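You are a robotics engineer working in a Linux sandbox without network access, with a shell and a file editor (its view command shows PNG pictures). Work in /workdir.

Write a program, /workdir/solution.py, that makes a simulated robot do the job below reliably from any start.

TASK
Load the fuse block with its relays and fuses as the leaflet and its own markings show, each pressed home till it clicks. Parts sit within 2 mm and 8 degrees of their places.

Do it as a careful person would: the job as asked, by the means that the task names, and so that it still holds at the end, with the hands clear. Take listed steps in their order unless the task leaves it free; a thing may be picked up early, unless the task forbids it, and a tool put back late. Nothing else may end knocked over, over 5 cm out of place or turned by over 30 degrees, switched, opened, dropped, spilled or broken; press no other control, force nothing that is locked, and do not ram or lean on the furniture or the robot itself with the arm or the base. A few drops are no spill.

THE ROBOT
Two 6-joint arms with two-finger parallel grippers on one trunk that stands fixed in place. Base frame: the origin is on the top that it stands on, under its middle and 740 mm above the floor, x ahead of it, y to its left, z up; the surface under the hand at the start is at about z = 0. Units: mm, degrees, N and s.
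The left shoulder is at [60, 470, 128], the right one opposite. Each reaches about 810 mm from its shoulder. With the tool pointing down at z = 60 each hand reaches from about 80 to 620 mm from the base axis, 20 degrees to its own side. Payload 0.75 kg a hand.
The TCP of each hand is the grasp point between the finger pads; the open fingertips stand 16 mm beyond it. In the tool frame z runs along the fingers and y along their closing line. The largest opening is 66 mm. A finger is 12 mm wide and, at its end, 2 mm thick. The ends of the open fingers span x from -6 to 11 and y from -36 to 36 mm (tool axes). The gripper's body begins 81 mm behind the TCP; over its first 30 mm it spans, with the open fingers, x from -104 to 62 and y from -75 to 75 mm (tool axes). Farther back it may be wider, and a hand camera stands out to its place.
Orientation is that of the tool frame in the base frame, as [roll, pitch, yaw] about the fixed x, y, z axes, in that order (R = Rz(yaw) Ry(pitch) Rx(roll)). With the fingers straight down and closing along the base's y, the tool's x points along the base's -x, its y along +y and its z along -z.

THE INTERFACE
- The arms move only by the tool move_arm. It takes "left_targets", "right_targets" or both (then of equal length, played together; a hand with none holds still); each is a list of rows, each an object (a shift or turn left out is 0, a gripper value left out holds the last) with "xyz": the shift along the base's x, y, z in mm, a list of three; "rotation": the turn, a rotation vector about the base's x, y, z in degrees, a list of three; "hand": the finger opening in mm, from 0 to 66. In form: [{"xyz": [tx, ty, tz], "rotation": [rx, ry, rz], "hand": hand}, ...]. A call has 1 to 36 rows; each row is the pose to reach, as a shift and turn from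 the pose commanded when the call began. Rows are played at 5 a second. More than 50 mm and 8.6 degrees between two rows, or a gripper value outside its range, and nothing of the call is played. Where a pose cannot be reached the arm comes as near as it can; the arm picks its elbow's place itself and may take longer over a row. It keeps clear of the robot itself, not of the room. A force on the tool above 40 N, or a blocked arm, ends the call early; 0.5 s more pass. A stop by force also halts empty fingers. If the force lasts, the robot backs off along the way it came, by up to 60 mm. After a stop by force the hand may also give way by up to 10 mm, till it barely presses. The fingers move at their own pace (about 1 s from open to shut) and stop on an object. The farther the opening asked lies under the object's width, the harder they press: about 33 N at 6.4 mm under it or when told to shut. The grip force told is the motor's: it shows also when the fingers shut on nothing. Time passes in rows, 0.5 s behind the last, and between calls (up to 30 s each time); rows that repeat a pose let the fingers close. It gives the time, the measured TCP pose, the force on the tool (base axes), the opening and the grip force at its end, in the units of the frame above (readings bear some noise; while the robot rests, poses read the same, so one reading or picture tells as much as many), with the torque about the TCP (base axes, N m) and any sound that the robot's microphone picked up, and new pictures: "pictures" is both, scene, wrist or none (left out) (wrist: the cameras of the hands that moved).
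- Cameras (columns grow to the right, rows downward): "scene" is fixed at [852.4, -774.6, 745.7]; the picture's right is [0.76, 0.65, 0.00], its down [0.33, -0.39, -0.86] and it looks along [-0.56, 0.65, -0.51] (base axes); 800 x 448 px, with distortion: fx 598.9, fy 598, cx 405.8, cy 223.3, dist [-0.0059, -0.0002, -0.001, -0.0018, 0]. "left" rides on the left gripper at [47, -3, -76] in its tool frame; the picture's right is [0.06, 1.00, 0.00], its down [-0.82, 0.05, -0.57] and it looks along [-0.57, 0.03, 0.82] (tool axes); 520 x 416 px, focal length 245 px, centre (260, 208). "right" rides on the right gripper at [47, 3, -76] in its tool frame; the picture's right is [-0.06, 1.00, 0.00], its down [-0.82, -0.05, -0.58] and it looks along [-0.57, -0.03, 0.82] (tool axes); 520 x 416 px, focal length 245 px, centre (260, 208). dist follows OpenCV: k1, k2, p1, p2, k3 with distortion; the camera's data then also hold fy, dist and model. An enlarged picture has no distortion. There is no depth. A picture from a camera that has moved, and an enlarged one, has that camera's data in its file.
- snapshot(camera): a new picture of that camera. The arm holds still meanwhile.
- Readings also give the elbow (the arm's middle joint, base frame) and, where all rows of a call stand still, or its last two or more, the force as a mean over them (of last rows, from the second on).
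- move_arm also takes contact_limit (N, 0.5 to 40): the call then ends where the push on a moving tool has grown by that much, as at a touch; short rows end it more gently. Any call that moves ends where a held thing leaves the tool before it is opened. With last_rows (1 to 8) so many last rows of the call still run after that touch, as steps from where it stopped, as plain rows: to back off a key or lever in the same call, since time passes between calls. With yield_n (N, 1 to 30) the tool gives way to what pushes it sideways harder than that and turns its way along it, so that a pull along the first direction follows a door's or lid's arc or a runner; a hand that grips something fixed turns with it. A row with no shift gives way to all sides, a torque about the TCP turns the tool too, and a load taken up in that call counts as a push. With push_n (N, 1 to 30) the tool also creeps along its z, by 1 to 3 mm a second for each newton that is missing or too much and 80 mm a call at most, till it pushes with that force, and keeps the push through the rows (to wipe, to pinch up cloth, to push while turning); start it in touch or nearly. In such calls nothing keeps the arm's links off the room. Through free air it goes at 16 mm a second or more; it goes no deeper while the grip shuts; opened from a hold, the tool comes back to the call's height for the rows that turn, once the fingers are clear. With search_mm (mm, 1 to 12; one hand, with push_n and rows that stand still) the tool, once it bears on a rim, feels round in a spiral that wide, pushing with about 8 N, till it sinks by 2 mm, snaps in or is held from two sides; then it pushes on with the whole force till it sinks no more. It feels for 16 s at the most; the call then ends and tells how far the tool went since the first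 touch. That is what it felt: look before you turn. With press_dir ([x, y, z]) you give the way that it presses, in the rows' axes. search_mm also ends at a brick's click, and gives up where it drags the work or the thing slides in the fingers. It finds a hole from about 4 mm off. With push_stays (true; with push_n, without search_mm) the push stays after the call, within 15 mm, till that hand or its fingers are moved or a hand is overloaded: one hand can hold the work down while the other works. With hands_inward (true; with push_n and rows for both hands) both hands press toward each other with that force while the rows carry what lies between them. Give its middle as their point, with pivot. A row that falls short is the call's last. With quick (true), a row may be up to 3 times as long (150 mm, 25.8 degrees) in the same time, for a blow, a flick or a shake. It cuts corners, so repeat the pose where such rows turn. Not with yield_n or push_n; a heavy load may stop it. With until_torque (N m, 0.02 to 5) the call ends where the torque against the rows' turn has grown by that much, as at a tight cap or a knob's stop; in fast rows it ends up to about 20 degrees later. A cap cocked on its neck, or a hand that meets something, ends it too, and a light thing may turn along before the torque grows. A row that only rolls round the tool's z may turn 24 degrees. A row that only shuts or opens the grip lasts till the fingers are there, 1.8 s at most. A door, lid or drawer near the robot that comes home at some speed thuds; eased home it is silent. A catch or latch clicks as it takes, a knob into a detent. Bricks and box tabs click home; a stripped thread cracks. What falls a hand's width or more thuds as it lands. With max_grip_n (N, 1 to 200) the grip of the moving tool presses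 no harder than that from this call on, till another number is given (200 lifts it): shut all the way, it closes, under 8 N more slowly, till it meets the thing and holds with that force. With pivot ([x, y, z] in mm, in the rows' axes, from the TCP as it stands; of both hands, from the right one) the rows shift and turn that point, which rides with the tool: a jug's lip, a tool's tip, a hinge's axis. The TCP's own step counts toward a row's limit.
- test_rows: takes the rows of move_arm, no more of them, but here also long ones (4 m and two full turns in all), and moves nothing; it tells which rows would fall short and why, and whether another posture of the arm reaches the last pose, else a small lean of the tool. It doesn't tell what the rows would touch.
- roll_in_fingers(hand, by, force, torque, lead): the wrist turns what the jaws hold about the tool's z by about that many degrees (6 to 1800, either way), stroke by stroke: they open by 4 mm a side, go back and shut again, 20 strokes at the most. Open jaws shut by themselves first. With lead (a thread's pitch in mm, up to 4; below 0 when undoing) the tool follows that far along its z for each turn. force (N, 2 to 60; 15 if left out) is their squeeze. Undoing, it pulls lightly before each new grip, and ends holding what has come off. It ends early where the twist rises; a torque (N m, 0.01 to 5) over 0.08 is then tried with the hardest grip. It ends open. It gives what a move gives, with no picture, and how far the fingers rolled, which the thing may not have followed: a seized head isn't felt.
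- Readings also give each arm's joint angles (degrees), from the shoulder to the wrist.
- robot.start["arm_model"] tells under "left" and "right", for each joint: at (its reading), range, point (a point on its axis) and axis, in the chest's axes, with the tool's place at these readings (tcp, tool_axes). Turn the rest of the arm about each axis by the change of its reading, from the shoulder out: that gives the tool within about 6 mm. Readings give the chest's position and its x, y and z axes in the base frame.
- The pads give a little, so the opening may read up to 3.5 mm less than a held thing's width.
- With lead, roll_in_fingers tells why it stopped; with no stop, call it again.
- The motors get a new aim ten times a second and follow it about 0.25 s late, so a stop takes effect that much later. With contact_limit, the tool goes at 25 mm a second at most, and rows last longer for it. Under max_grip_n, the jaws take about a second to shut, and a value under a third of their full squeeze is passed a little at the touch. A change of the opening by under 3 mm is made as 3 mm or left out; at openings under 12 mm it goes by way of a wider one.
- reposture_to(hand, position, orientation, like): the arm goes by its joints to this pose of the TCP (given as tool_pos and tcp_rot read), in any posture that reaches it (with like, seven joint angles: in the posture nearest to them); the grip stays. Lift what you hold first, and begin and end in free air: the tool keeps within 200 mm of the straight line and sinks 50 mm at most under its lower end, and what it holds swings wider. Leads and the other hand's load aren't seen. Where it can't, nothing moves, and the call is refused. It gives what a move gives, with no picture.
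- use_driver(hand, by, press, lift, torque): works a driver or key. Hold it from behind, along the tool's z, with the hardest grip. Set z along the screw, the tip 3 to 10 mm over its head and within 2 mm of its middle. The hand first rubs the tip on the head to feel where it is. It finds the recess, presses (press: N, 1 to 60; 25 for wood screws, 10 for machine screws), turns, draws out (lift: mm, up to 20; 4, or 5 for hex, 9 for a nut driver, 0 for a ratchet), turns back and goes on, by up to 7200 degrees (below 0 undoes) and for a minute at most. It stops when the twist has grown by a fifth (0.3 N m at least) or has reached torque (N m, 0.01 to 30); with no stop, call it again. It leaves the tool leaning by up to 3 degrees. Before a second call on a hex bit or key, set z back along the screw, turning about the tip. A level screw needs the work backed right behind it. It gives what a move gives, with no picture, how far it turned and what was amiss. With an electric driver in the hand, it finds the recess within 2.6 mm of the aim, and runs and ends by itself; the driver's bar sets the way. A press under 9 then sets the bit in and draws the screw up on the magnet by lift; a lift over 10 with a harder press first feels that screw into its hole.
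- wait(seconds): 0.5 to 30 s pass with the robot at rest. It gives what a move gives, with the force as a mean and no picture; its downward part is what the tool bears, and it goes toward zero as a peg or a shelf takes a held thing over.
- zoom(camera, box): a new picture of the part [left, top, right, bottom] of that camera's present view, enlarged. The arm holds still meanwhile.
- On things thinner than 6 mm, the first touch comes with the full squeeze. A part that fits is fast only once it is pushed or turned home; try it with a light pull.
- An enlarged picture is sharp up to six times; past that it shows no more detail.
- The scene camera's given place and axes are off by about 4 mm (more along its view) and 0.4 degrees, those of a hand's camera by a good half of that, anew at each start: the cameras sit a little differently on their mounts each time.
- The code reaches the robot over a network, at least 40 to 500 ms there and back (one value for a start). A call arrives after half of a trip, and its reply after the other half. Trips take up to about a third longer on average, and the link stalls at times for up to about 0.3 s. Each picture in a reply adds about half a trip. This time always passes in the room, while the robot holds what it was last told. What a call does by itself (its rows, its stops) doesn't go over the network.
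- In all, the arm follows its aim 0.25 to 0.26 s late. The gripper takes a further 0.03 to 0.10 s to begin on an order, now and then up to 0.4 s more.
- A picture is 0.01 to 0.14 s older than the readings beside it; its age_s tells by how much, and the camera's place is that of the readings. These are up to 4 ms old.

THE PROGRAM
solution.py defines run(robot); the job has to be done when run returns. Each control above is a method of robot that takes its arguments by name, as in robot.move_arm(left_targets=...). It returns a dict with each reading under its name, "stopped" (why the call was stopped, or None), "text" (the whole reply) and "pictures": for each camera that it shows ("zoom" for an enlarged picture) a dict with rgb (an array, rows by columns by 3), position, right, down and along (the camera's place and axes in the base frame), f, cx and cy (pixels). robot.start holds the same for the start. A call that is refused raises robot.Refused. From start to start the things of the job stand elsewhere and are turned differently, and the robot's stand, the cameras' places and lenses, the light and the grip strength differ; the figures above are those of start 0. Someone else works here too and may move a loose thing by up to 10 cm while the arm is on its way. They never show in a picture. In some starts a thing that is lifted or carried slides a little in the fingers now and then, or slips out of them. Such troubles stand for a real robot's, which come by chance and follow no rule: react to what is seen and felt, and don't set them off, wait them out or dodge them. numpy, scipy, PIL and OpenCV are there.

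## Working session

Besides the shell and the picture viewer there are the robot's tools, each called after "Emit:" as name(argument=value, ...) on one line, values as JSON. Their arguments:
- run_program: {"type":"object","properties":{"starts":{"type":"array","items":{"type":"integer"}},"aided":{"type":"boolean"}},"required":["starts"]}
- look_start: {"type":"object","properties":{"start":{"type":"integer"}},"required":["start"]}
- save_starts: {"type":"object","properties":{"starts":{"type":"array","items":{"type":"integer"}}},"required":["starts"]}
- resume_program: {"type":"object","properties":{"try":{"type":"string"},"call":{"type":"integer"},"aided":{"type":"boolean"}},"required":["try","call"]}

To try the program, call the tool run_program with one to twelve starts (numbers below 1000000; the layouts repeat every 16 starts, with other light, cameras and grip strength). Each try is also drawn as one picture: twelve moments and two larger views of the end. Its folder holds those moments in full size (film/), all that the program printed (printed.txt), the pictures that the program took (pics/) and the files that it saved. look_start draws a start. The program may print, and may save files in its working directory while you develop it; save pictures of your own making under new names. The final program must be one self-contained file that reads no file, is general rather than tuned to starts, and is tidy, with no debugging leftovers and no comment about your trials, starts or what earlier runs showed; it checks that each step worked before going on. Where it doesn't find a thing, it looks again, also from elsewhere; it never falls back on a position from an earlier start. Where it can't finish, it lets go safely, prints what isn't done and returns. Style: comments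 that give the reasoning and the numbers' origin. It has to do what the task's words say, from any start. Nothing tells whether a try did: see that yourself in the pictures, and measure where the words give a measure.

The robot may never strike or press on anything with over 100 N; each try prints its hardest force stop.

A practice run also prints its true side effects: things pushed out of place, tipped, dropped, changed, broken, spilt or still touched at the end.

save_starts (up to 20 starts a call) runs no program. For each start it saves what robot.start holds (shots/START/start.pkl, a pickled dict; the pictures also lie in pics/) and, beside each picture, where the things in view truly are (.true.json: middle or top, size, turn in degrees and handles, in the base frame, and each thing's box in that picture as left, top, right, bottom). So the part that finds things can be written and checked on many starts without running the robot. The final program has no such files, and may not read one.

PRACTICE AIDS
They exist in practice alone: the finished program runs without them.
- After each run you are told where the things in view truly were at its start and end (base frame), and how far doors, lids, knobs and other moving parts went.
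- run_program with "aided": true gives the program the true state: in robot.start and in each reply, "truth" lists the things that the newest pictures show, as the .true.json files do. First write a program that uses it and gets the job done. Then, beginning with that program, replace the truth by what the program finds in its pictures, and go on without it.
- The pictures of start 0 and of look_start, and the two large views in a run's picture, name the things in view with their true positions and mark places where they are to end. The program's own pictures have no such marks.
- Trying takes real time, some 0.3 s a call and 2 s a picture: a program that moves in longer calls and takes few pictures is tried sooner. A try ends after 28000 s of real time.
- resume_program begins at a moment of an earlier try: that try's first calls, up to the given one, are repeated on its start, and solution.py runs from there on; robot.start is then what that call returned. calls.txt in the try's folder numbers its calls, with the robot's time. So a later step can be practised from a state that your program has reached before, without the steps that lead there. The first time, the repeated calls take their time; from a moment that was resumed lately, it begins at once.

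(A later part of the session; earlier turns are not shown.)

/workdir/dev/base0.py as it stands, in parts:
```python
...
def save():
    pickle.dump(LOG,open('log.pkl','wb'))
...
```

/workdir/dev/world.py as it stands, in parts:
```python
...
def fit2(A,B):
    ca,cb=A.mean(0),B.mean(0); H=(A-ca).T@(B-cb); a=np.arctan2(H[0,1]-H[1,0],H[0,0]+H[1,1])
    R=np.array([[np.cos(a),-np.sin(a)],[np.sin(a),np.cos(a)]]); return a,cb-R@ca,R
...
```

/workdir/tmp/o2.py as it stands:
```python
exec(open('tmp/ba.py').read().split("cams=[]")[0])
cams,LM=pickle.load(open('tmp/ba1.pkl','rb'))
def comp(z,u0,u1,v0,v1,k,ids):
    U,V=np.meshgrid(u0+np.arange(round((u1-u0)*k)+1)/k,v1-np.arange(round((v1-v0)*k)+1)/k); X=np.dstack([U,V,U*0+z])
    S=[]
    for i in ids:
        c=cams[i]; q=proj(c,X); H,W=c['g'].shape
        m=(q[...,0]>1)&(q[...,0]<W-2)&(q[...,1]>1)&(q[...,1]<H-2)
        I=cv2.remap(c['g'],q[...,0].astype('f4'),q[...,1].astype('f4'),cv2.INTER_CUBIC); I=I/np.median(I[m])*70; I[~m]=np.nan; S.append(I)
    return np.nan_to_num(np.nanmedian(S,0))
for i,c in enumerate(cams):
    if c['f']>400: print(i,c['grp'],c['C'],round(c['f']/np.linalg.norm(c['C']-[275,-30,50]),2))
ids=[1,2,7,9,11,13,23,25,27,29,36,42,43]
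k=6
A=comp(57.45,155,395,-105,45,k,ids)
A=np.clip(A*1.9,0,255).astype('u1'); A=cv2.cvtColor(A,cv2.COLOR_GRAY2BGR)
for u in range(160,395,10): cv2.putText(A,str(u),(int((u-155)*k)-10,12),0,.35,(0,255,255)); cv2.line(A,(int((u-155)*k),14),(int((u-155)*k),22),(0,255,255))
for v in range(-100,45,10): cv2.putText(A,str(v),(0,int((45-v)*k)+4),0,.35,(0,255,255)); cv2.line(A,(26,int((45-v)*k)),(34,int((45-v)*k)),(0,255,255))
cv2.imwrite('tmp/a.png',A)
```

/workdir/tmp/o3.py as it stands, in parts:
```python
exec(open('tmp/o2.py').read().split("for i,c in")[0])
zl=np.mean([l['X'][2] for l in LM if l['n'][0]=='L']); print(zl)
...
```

Emit:
run_program(starts=[2], aided=true)

```text
start 2: the program ran to its end; ended at 203 s after 215 calls; force stops 0; side effects: none; picture: runs/006_start2/film.png
truly, at the start (base frame, mm): black cube relay middle [202.0, 227.0, 22.0], turned -89.0 degrees; grey cube relay middle [252.0, 228.0, 22.0], turned -89.0 degrees; blue cube relay middle [203.0, 173.0, 22.0], turned -89.0 degrees; brown cube relay middle [253.0, 174.0, 22.0], turned -89.0 degrees; white micro relay middle [153.0, 172.0, 22.0], turned -89.0 degrees; green micro relay middle [102.0, 226.0, 22.0], turned -89.0 degrees; black micro relay middle [152.0, 226.0, 22.0], turned -89.0 degrees; red maxi fuse middle [224.0, -273.0, 20.0], turned -89.0 degrees; orange maxi fuse middle [264.0, -272.0, 20.0], turned -89.0 degrees; yellow maxi fuse middle [225.0, -327.0, 20.0], turned -89.0 degrees; blue maxi fuse middle [265.0, -326.0, 20.0], turned -89.0 degrees; pink cartridge fuse middle [144.0, -274.0, 24.0], turned -89.0 degrees; green cartridge fuse middle [184.0, -273.0, 24.0], turned -89.0 degrees; blue cartridge fuse middle [104.0, -274.0, 24.0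], turned -89.0 degrees; red cartridge fuse middle [185.0, -327.0, 24.0], turned -89.0 degrees; yellow cartridge fuse middle [105.0, -328.0, 24.0], turned -89.0 degrees
truly, at the end (base frame, mm): black cube relay middle [202.0, 227.0, 22.0], turned -89.0 degrees; grey cube relay middle [252.0, 228.0, 22.0], turned -89.0 degrees; blue cube relay middle [203.0, 173.0, 22.0], turned -89.0 degrees; brown cube relay middle [253.0, 174.0, 22.0], turned -89.0 degrees; white micro relay middle [153.0, 172.0, 22.0], turned -89.0 degrees; green micro relay middle [102.0, 226.0, 22.0], turned -89.0 degrees; black micro relay middle [152.0, 226.0, 22.0], turned -89.0 degrees; red maxi fuse middle [224.0, -273.0, 20.0], turned -89.0 degrees; orange maxi fuse middle [264.0, -272.0, 20.0], turned -89.0 degrees; yellow maxi fuse middle [225.0, -327.0, 20.0], turned -89.0 degrees; blue maxi fuse middle [265.0, -326.0, 20.0], turned -89.0 degrees; pink cartridge fuse middle [144.0, -274.0, 24.0], turned -89.0 degrees; green cartridge fuse middle [184.0, -273.0, 24.0], turned -89.0 degrees; blue cartridge fuse middle [104.0, -274.0, 24.0], turned -89.0 degrees; red cartridge fuse middle [185.0, -327.0, 24.0], turned -89.0 degrees; yellow cartridge fuse middle [105.0, -328.0, 24.0], turned -89.0 degrees
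 left t 2.7 cmd [300. 400. 230.] err [ 1.1 -1.7  5.7] [-0.8  0.3 -0.1] F [3.0, -1.0, 1.2] gap 66.0 0.0 None ["left joints allow a turn about the tool's z of: [190.0, -160.0]"]
 right t 5.9 cmd [176.84 -50.48 220.  ] err [ 0.06 -5.22  0.5 ] [-0.51  1.09 -0.7 ] F [-1.3, -4.5, -2.6] gap 23.5 0.1 None ["right joints allow a turn about the tool's z of: [190.0, -150.0]"]
 right t 7.4 cmd [176.84 -50.48 100.  ] err [-0.24 -1.02  6.7 ] [ 0.29  0.8  -0.3 ] F [1.0, 1.2, 0.6] gap 23.5 0.0 None ["right joints allow a turn about the tool's z of: [190.0, -150.0]"]
9.6 [176.6, -51.5, 106.6] [179.2, 0.3, -89.3] [0.9, 0.9, 0.9]
11.4 [176.6, -51.5, 106.6] [179.2, 0.3, -89.3] [1.3, 0.7, 1.4]
13.2 [176.6, -51.5, 106.6] [179.2, 0.3, -89.3] [0.5, 1.2, 2.1]
```

```bash
cd /workdir; cat > dev/plot.py <<'E'
import numpy as np,cv2
COL=[(200,0,0),(0,140,0),(0,0,220),(0,160,200),(160,0,160),(0,0,0)]
def plot(series,w=500,h=260,title='',line=True):
    im=np.full((h,w,3),255,'u1'); X=np.concatenate([np.asarray(s[0],float) for s in series]); Y=np.concatenate([np.asarray(s[1],float) for s in series])
    x0,x1,y0,y1=X.min(),X.max()+1e-9,Y.min(),Y.max()+1e-9
    f=lambda x,y:(int(45+(x-x0)/(x1-x0)*(w-55)),int(h-20-(y-y0)/(y1-y0)*(h-40)))
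    for t in np.linspace(0,1,5):
        y=y0+t*(y1-y0); x=x0+t*(x1-x0)
        cv2.line(im,f(x0,y),f(x1,y),(225,)*3); cv2.putText(im,f'{y:.2f}',(0,f(x0,y)[1]+4),0,.35,(0,0,0)); cv2.putText(im,f'{x:.1f}',(f(x,y0)[0]-20,h-4),0,.35,(0,0,0))
    for k,s in enumerate(series):
        P=[f(a,b) for a,b in zip(s[0],s[1])]
        if line: cv2.polylines(im,[np.array(P)],False,COL[k%6],1,cv2.LINE_AA)
        for p in P: cv2.circle(im,p,2 if not line else 1,COL[k%6],-1)
    cv2.putText(im,title,(50,13),0,.45,(0,0,0)); return im
def grid(ims,n,fn):
    ims=ims+[ims[0]*0]*(-len(ims)%n); cv2.imwrite(fn,np.vstack([np.hstack(ims[i:i+n]) for i in range(0,len(ims),n)]))
E
cat > dev/kin.py <<'E'
import numpy as np
from scipy.spatial.transform import Rotation as Rot
J6=[0,1,3,4,5,6]
class Kin:
    def __init__(s,start,side):
        m=start['arm_model'][side]; A=np.array(start['chest axes']).T; c=np.array(start['chest position'])
        s.at=np.radians(m['at'])[J6]; s.pt=np.array(m['point'])[J6]@A.T+c; ax=np.array(m['axis'])[J6]@A.T; s.ax=ax/np.linalg.norm(ax,axis=1)[:,None]
        s.tcp=A@m['tcp']+c; s.R=Rot.from_matrix(A@np.array(m['tool_axes']).T).as_matrix(); s.rng=np.radians(m['range'])[J6]
    def fk(s,q):
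        R=np.eye(3); t=np.zeros(3); P=[];A=[]
        for i in range(6):
            P.append(R@s.pt[i]+t); A.append(R@s.ax[i]); Ri=Rot.from_rotvec(s.ax[i]*(q[i]-s.at[i])).as_matrix()
            t=t+R@(s.pt[i]-Ri@s.pt[i]); R=R@Ri
        p=R@s.tcp+t; A=np.array(A); return p,R@s.R,np.vstack([np.cross(A,p-np.array(P)).T,A.T])
    def ik(s,p,R,q):
        q=np.array(q,float)
        for _ in range(40):
            a,B,J=s.fk(q); e=np.r_[p-a,Rot.from_matrix(R@B.T).as_rotvec()*200]; J[3:]*=200
            if abs(e).max()<1e-3: break
            d=np.linalg.solve(J.T@J+np.eye(6)*1,J.T@e); q+=d*min(1,.3/abs(d).max())
        return q,np.linalg.norm(e)
E
cat > tmp/an1.py <<'E'
import sys; sys.path.insert(0,'dev')
from plot import *; from kin import *; import pickle
np.set_printoptions(precision=2,suppress=True,linewidth=200)
L=pickle.load(open('runs/006_start2/log.pkl','rb')); K=Kin(L[0]['r'],'right')
Mv=[l for l in L if l['kind']=='move' and l['tag']=='q']
qr=np.radians([np.array(l['r']['right_joint angles'])[J6] for l in Mv])
p=np.array([l['r']['right_tool_pos'] for l in Mv]); cp=np.array([l['cp'] for l in Mv]); F=np.array([l['r']['right_ft_force']+l['r']['right_moment'] for l in Mv])
qc=np.array([K.ik(l['cp'],l['cR'],q)[0] for l,q in zip(Mv,qr)])
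qm=np.array([K.ik(np.array(l['r']['right_tool_pos']),Rot.from_euler('xyz',l['r']['right_tcp_rot'],degrees=True).as_matrix(),q)[0] for l,q in zip(Mv,qr)])
print(np.degrees(qm-qr).mean(0),np.degrees(qm-qr).std(0),np.degrees(qr[0]))
tau=np.array([K.fk(q)[2].T@(f*[1e-3,1e-3,1e-3,1,1,1]) for q,f in zip(qm,F)])
n=np.arange(len(Mv))
ims=[plot([(n[:112],cp[:112,i]),(n[:112],p[:112,i])],title='xyz'[i]) for i in range(3)]
ims+=[plot([(n,np.degrees(qm-qc)[:,i])],title=f'q{i+1}-cmd') for i in range(6)]
ims+=[plot([(np.degrees(qm-qc)[:,i],tau[:,i])],title=f'tau{i+1} vs q-cmd',line=False) for i in range(6)]
grid(ims,3,'tmp/a.png')
E
python3 tmp/an1.py
```

```text
[ 0.01  0.07 -0.08  0.    0.03  0.01] [0.04 0.04 0.05 0.03 0.05 0.05] [ 74.   17.8  89.7   0.9  72.6 -17.1]
```

View /workdir/tmp/a.png

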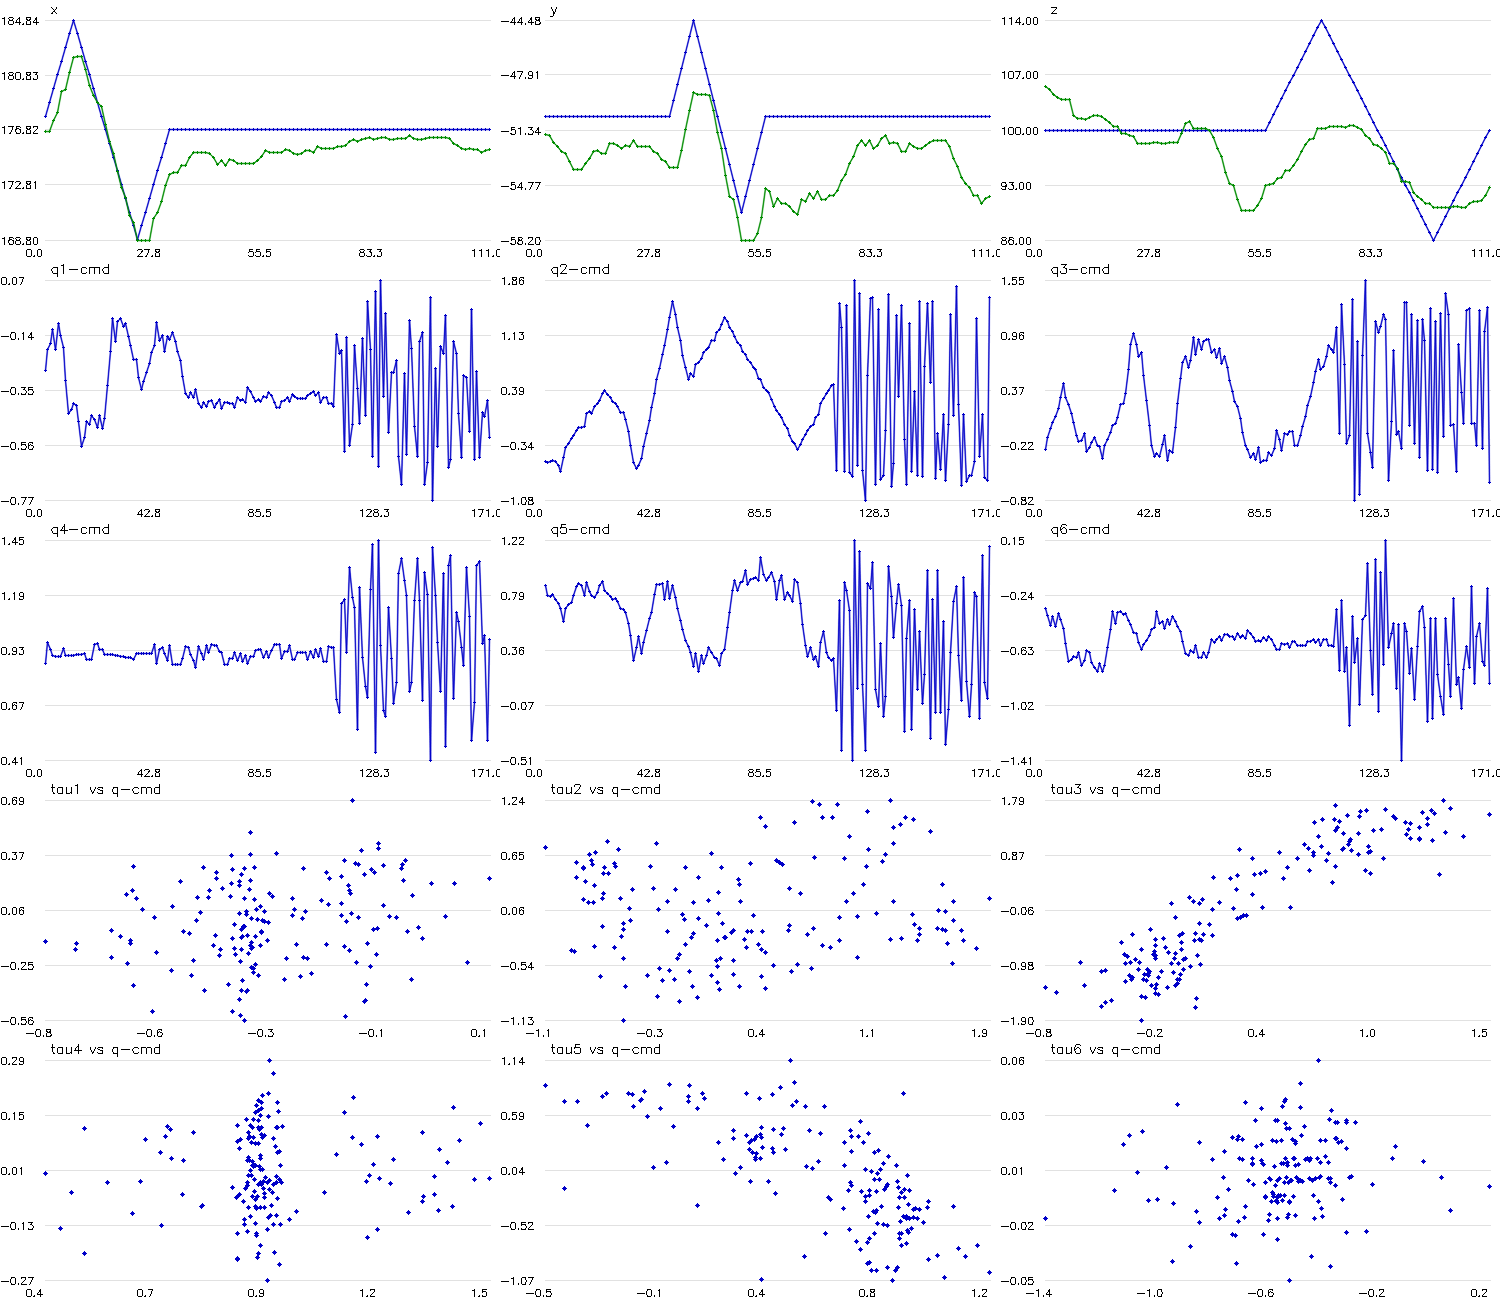

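```bash
cd /workdir; cat >> tmp/an1.py <<'E'
D=np.degrees
ims=[plot([(n[:112],D(qc[:112,i])),(n[:112],D(qm[:112,i]))],title=f'q{i+1}') for i in (0,1,2,4,5,3)]
ims+=[plot([(D(qc[113:,i]-qm[112:-1,i]),D(qm[113:,i]-qm[112:-1,i])),(D(qc[1:112,i]-qm[:111,i]),D(qm[1:112,i]-qm[:111,i]))],title=f'dq{i+1} vs cmd-qprev',line=False) for i in range(6)]
ims+=[plot([(D(qc[113:,i]-qc[112:-1,i]),D(qm[113:,i]-qc[113:,i]))],title=f'e{i+1} vs dcmd',line=False) for i in range(6)]
grid(ims,3,'tmp/a.png')
print([l['r']['t'] for l in Mv[:10]])
E
python3 tmp/an1.py
```

```text
[ 0.01  0.07 -0.08  0.    0.03  0.01] [0.04 0.04 0.05 0.03 0.05 0.05] [ 74.   17.8  89.7   0.9  72.6 -17.1]
[14.2, 15.6, 16.7, 17.7, 18.7, 19.7, 21.2, 22.2, 23.3, 24.3]
```

View /workdir/tmp/a.png

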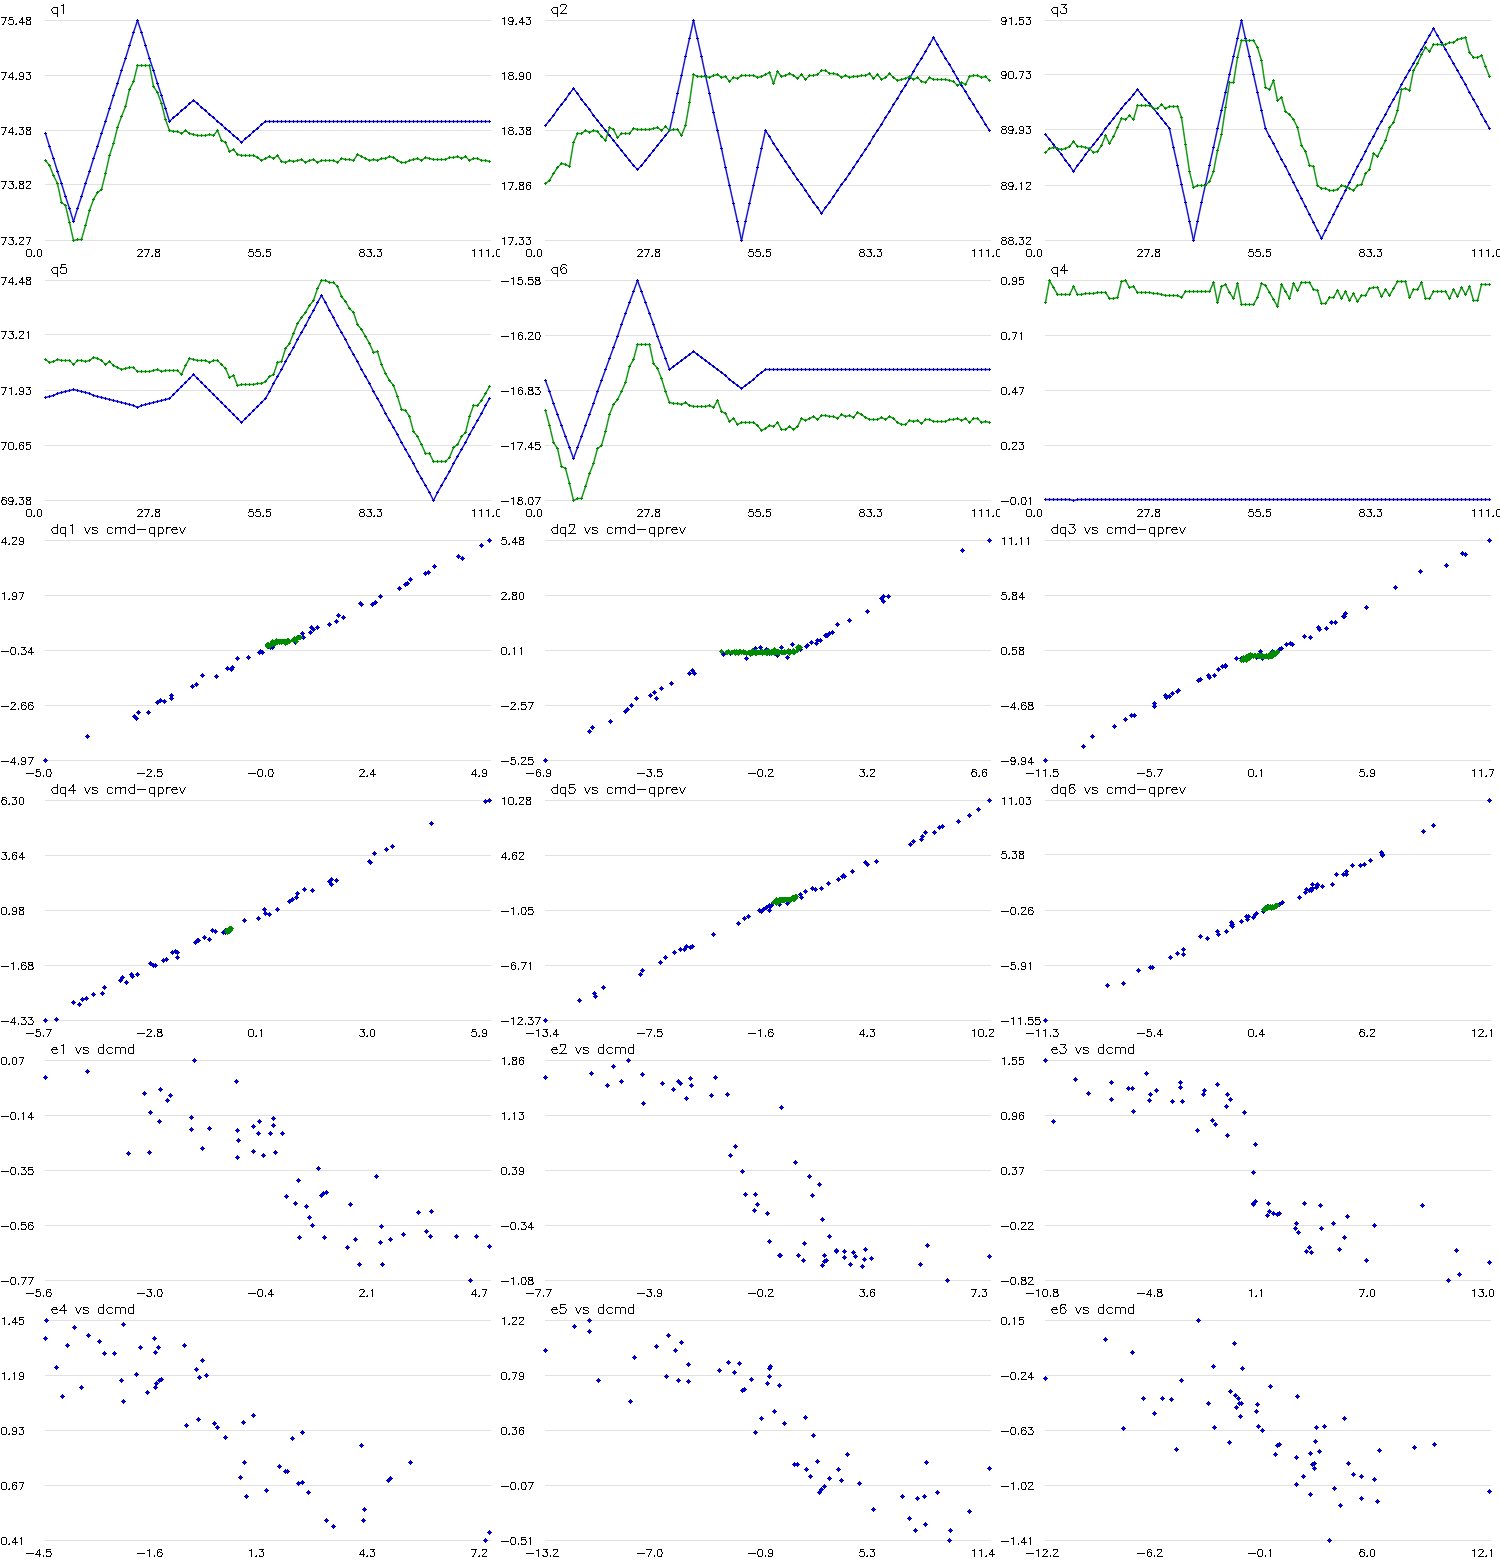

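```bash
cd /workdir; cat > tmp/o4.py <<'E'
exec(open('tmp/o2.py').read().split("for i,c in")[0])
def apply(s,R,t):
    for c in cams: c['C']=s*R@c['C']+t; c['R']=c['R']@R.T
    for l in LM: l['X']=s*R@l['X']+t
Lb=np.array([l['X'] for l in LM if l['n'][0]=='L']); n=np.linalg.svd(Lb-Lb.mean(0))[2][2]; n*=np.sign(n[2])
apply(1,Rot.align_vectors([[0,0,1]],[n])[0].as_matrix(),0)
cu=np.array([l['X'] for l in LM if l['n']=='cube']); zl=np.mean([l['X'][2] for l in LM if l['n'][0]=='L'])
apply(1.05,np.eye(3),-1.05*np.array([cu[:,0].mean(),cu[:,1].mean(),zl])+[0,50,34])
ids=[1,2,7,9,11,13,23,25,27,29,36,42,43]
S=[(u,50) for u in(-93,-31,31,93)]+[(u,-1) for u in (-96,-48,0,50,98)]+[(50,-49),(98,-49)]
H=[(17,17)]*4+[(14.5,10.75)]*3+[(17.5,7.5)]*4
def edge(p,k):
    g=np.abs(np.gradient(cv2.GaussianBlur(p[None].astype('f4'),(0,0),1.5)[0])); i=np.argmax(g[3:-3])+3; return (i+.5*(g[i-1]-g[i+1])/(g[i-1]-2*g[i]+g[i+1]))/k
for it in range(2):
    zs=np.median([l['X'][2] for l in LM if l['n'] in('cube','micro','maxi')]); B=[]
    for (u,v),(a,b) in zip(S,H):
        k=10
        e=[u-a-2.5+edge(comp(zs,u-a-2.5,u-a+2.5,v-b+3,v+b-3,k,ids).mean(0),k),u+a-2.5+edge(comp(zs,u+a-2.5,u+a+2.5,v-b+3,v+b-3,k,ids).mean(0),k),
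           v-b+2.5-edge(comp(zs,u-a+3,u+a-3,v-b-2.5,v-b+2.5,k,ids).mean(1),k),v+b+2.5-edge(comp(zs,u-a+3,u+a-3,v+b-2.5,v+b+2.5,k,ids).mean(1),k)]
        B.append([(e[0]+e[1])/2,(e[2]+e[3])/2])
        if it: print((u,v),np.array(B[-1]),np.array([e[1]-e[0],e[3]-e[2]]))
    B=np.array(B); Sa=np.array(S,float); a,t,R=fit2(B,Sa); s=np.sqrt(((Sa-Sa.mean(0))**2).sum()/((B-B.mean(0))**2).sum()); print(s,np.degrees(a),zs)
    apply(s,Rot.from_euler('z',a).as_matrix(),np.r_[Sa.mean(0)-s*R@B.mean(0),34-34*s])
for l in LM:
    if l['n'][0]=='P': print(l['n'],l['X'])
pickle.dump((cams,LM),open('tmp/ba2.pkl','wb'))
A=comp(34,-125,125,-80,40,10,ids); np.save('tmp/deck.npy',A)
cv2.imwrite('tmp/a.png',cv2.resize(np.clip(A*.9,0,255),None,fx=.6,fy=.6,interpolation=cv2.INTER_AREA))
E
python3 tmp/o4.py 2>/dev/null
```

```text
1.0048737317477145 0.34702032799939336 45.94780852467525
(-93, 50) [-92.95  50.06] [34.11 33.97]
(-31, 50) [-30.96  50.11] [34.08 34.  ]
(31, 50) [31.04 50.08] [33.94 33.99]
(93, 50) [93.09 50.13] [34.02 33.92]
(-96, -1) [-95.92  -1.03] [29.16 21.34]
(-48, -1) [-47.99  -1.  ] [29.09 21.5 ]
(0, -1) [ 0.05 -1.  ] [29.04 21.33]
(50, -1) [50.01 -1.  ] [35.08 14.97]
(98, -1) [98.14 -0.99] [34.96 14.85]
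(50, -49) [ 50.02 -49.06] [34.96 14.7 ]
(98, -49) [ 98.05 -48.95] [35.01 14.79]
0.9996376015923392 -0.004217156786242959 46.00603893839757
Pblack cube relay [-280.55   29.22   40.3 ]
Pblack micro relay [-280.56  -21.02   40.23]
Pblue cartridge fuse [221.72 -75.54  37.06]
Pblue cube relay [-226.29   29.32   40.24]
Pblue maxi fuse [311.29 102.44   0.53]
Pbrown cube relay [-226.24   79.69   40.24]
Pgreen cartridge fuse [222.08   5.05  37.13]
Pgreen micro relay [-280.58  -71.33   40.12]
Pgrey cube relay [-280.01   80.49   38.28]
Porange maxi fuse [254.43 102.35   0.48]
Ppink cartridge fuse 1 [221.81 -35.34  37.09]
Ppink cartridge fuse 2 [277.88 -29.02  33.29]
Pred cartridge fuse [276.28   5.02  37.27]
Pred maxi fuse [237.22  53.55  19.27]
Pwhite micro relay [-226.38  -21.     40.28]
Pyellow cartridge fuse [310.87 -66.05   0.94]
Pyellow maxi fuse [311.18  60.29   0.37]
```

View /workdir/tmp/a.png

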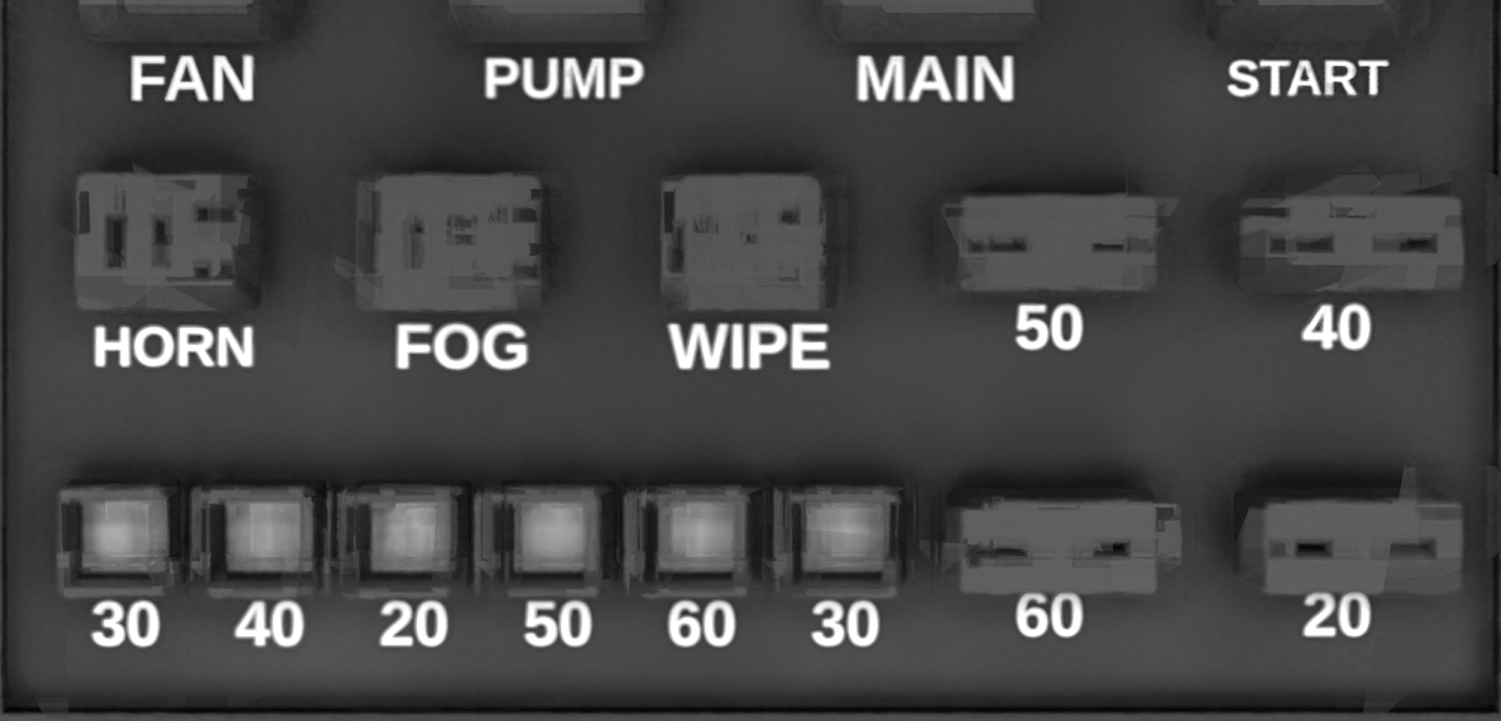

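```bash
cd /workdir; cat > tmp/font.py <<'E'
import numpy as np,cv2,pickle
from scipy.optimize import least_squares
from scipy import ndimage as ni
A=np.load('tmp/deck.npy'); A=np.clip((A-68)/(np.percentile(A[A>200],70)-68),0,1)
LAB=[('FAN',-93,27),('PUMP',-31,27),('MAIN',31,27),('START',93,27),('HORN',-96,-17.7),('FOG',-48,-17.7),('WIPE',0,-17.7),('50',50,-14.5),('40',98,-14.5),('60',50,-62.5),('20',98,-62.5)]+[(n,-104+24*i,-63.8) for i,n in enumerate('30 40 20 50 60 30'.split())]
G0={'F':'2,1 2,18 14,18;2,9 13,9','A':'2,1 9,18 16,1;5,6 13,6','N':'2,1 2,18 15,2 15,19','P':'2,1 2,18 11,18 14,16 14,11 11,9 2,9','U':'2,19 2,6 4,2 8.5,1.5 13,2 15,6 15,19',
'M':'2,1 2,18 10,2 18,18 18,1','I':'2,1 2,19','S':'15,16 12,18.5 6,18.5 3,16 4,12 13,9 15,5 12,1.5 5,1.5 2,4','T':'1,18 16,18;8.5,18 8.5,1','R':'2,1 2,18 11,18 15,16 15,12 11,9 2,9;10,9 15,1',
'H':'2,1 2,19;15,1 15,19;2,10 15,10','O':'10,18.5 4,17 2,10 4,3 10,1.5 16,3 18,10 16,17 10,18.5','G':'17,15 14,18 9,18.5 4,16 2,10 4,4 9,1.5 14,2 17,4 17,9 11,9','W':'2,19 7,2 13.5,18 20,2 25,19','E':'15,18 2,18 2,2 15,2;2,10 14,10',
'0':'7,18.5 3,17 2,10 3,3 7,1.5 11,3 12,10 11,17 7,18.5','2':'2,15 4,18 9,18.5 12,15 10,11 4,6 2,2 13,2','3':'2,15 5,18.5 10,18 11.5,14 7,10 12,7 11,2.5 5,1.5 2,4','4':'11,1 11,18 2,6 14,6','5':'12,18 3,18 2.5,10 8,12 12,9 12,4 7,1.5 2,4','6':'11,17 7,18.5 3,16 2,8 4,2.5 8,1.5 12,4 12,9 8,11.5 3,9'}
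G={c:[np.array([p.split(',') for p in s.split()],float) for s in g.split(';')] for c,g in G0.items()}
def dist(P,strokes):
    d=np.full(len(P),1e9)
    for s in strokes:
        for a,b in zip(s[:-1],s[1:]):
            t=np.clip((P-a)@(b-a)/((b-a)@(b-a)+1e-9),0,1); d=np.minimum(d,np.linalg.norm(P-a-t[:,None]*(b-a),axis=1))
    return d
ink=lambda P,strokes: 1/(1+np.exp(np.clip((dist(P,strokes)-2)/.35,-30,30)))
inst=[]
for n,u,v in LAB:
    w=len(n)*3.2+2 if len(n)>2 else 7; w={'FAN':12,'FOG':12.5,'WIPE':15,'MAIN':15,'START':15,'PUMP':15,'HORN':15}.get(n,7)
    x0,y0=int((u-w+125)*10),int((40-v-5)*10); S=A[y0:y0+100,x0:x0+int(20*w)]
    l,k=ni.label(S>.75 if n!='START' else S>.8); ob=sorted([o for o in ni.find_objects(l) if o[0].stop-o[0].start>40],key=lambda o:o[1].start)
    ys=np.nonzero((S>.5).sum(1)>3)[0]; h=(ys[-1]-ys[0]+1)/10-.15; vc=40-(y0+(ys[0]+ys[-1])/2)/10
    xs=[(x0+o[1].start-2)/10-125 for o in ob]
    if len(ob)!=len(n): print(n,len(ob)); xs=list(np.linspace(xs[0],(x0+ob[-1][1].stop)/10-125-h*.85,len(n)))
    inst.append(dict(n=n,u=u,v=vc,h=h,xs=np.array(xs)))
def samp(I):
    U,V=np.meshgrid(np.arange(I['xs'][0]-1,I['xs'][-1]+I['h']*1.1+.5,.2),np.arange(I['v']-I['h']/2-.8,I['v']+I['h']/2+.8,.2))
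    return np.c_[U.ravel(),V.ravel()],ni.map_coordinates(A,[(40-V.ravel())*10,(U.ravel()+125)*10],order=1)
for I in inst: I['P'],I['a']=samp(I)
def loc(I,k,x=None):
    v,h,xs=(I['v'],I['h'],I['xs']) if x is None else (x[0],x[1],x[2:]); return (I['P']-[xs[k],v-h/2])*20/h
def rend(I,x=None): return np.max([ink(loc(I,k,x),G[c]) for k,c in enumerate(I['n'])],0)
for it in range(4):
    for I in inst:
        x=least_squares(lambda x:rend(I,x)-I['a'],np.r_[I['v'],I['h'],I['xs']],max_nfev=12).x; I['v'],I['h'],I['xs']=x[0],x[1],x[2:]
    if it==3: break
    for c in G:
        P=[];a=[];o=[]
        for I in inst:
            for k,cc in enumerate(I['n']):
                if cc==c:
                    p=loc(I,k); m=(p[:,0]>-2)&(p[:,0]<max(s[:,0].max() for s in G[c])+4); P.append(p[m]); a.append(I['a'][m]); o.append(np.max([ink(loc(I,j)[m],G[d]) for j,d in enumerate(I['n']) if j!=k],0))
        P,a,o=np.vstack(P[:3]),np.concatenate(a[:3]),np.concatenate(o[:3]); x0=np.vstack(G[c]).ravel(); sp=np.cumsum([len(s) for s in G[c]])[:-1]
        un=lambda x:np.split(x.reshape(-1,2),sp)
        x=least_squares(lambda x:np.r_[np.maximum(ink(P,un(x)),o)-a,(x-x0)*.3],x0,max_nfev=10).x
        G[c]=un(np.round(x*2)/2 if it==2 else x)
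for c in G: print(f"    '{c}': '"+'; '.join(' '.join(f'{x:g},{y:g}' for x,y in s) for s in G[c])+"',")
for I in inst: print(I['n'],I['u'],round(I['v'],2),round(I['h'],2),(I['xs']-I['u']).round(2),(np.diff(I['xs'])*20/I['h']).round(1),np.corrcoef(rend(I),I['a'])[0,1].round(3))
E
time python3 tmp/font.py
```

```text
    'F': '2,1.5 2,18 12.5,18; 2,9 12.5,9',
    'A': '1.5,1.5 9,19 16.5,1.5; 5,6.5 13,6.5',
    'N': '2,1.5 2.5,18.5 15,1 15,18',
    'P': '2,1.5 2,18 10.5,18 14,16 14,11.5 11,9 1.5,8.5',
    'U': '2,18 2,5 4.5,2.5 9,1.5 13,2.5 15,5.5 15,18',
    'M': '1.5,1.5 3,18.5 10,2 17,18.5 18.5,1.5',
    'I': '2,1.5 2,18',
    'S': '14.5,16 11,18 6,18 3,16 3.5,11.5 15,8 15.5,4 13,1.5 6,0.5 2,3.5',
    'T': '2,18 15,18; 8.5,18 8.5,1.5',
    'R': '2,1.5 2,18 11,18 14.5,16 15,12 11.5,9 2,9; 10,9 15,1.5',
    'H': '2.5,1.5 2.5,18; 14.5,1.5 14.5,18; 1.5,10 15.5,10',
    'O': '8.5,18 4,16 2,10 4,3.5 9.5,1.5 16,3.5 18,10 16,16 11,18',
    'G': '16.5,15.5 13,18 8,18 3.5,16 2,10.5 3.5,4 7.5,1.5 13,2 17.5,3.5 17.5,9 12,9',
    'W': '2.5,18 7.5,1 13.5,18.5 19.5,1 24.5,18',
    'E': '14,18 2.5,18 2,2 15,2; 2,10 13.5,10',
    '0': '5,18 3,16 2,8.5 3.5,3 7,1.5 10.5,3 12,9 11,16 9,18',
    '2': '2.5,16 5.5,18 9.5,18 11.5,15.5 11,12 3,4.5 1.5,2 12.5,2',
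    '3': '2,16 6,18.5 11,17 11.5,13 6.5,10 12,7.5 11.5,2.5 5,1.5 1.5,4.5',
    '4': '11.5,1.5 11,18.5 1.5,6 14.5,5.5',
    '5': '11,18 3,18 2.5,10 8.5,11.5 12.5,9 11.5,3 6,1.5 2,4',
    '6': '11,17 6.5,18.5 3.5,16.5 2,10 3.5,3 8,1.5 12,3.5 12,9.5 8.5,11.5 2.5,10',
FAN -93 27.06 7.4 [-9.99 -4.27  3.62] [15.4 21.3] 0.962
PUMP -31 27.05 6.58 [-1.292e+01 -6.770e+00  1.000e-02  7.790e+00] [18.7 20.6 23.6] 0.974
MAIN 31 27.06 7.43 [-12.94  -4.35   3.51   6.33] [23.1 21.2  7.6] 0.964
START 93 27.17 5.7 [-13.34  -7.97  -3.2    2.91   8.42] [18.8 16.7 21.4 19.3] 0.966
HORN -96 -17.65 6.72 [-13.15  -6.77   0.75   7.26] [19.  22.4 19.4] 0.967
FOG -48 -17.64 7.5 [-10.67  -4.7    3.45] [15.9 21.7] 0.976
WIPE 0 -17.66 7.54 [-13.71  -2.89  -0.06   6.87] [28.7  7.5 18.4] 0.973
50 50 -14.41 7.47 [-5.66  0.12] [15.5] 0.983
40 98 -14.39 7.45 [-6.05  0.1 ] [16.5] 0.976
60 50 -62.38 7.34 [-5.67  0.17] [15.9] 0.959
20 98 -62.33 7.36 [-5.68  0.11] [15.7] 0.966
30 -104 -63.89 7.49 [-5.54  0.21] [15.4] 0.976
40 -80 -63.88 7.53 [-5.97  0.21] [16.4] 0.974
20 -56 -63.87 7.5 [-5.56  0.22] [15.4] 0.984
50 -32 -63.87 7.48 [-5.56  0.22] [15.5] 0.976
60 -8 -63.88 7.45 [-5.62  0.21] [15.6] 0.98
30 16 -63.85 7.42 [-5.55  0.18] [15.5] 0.975
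real	0m17.069s
user	0m29.418s
sys	0m0.139s
```

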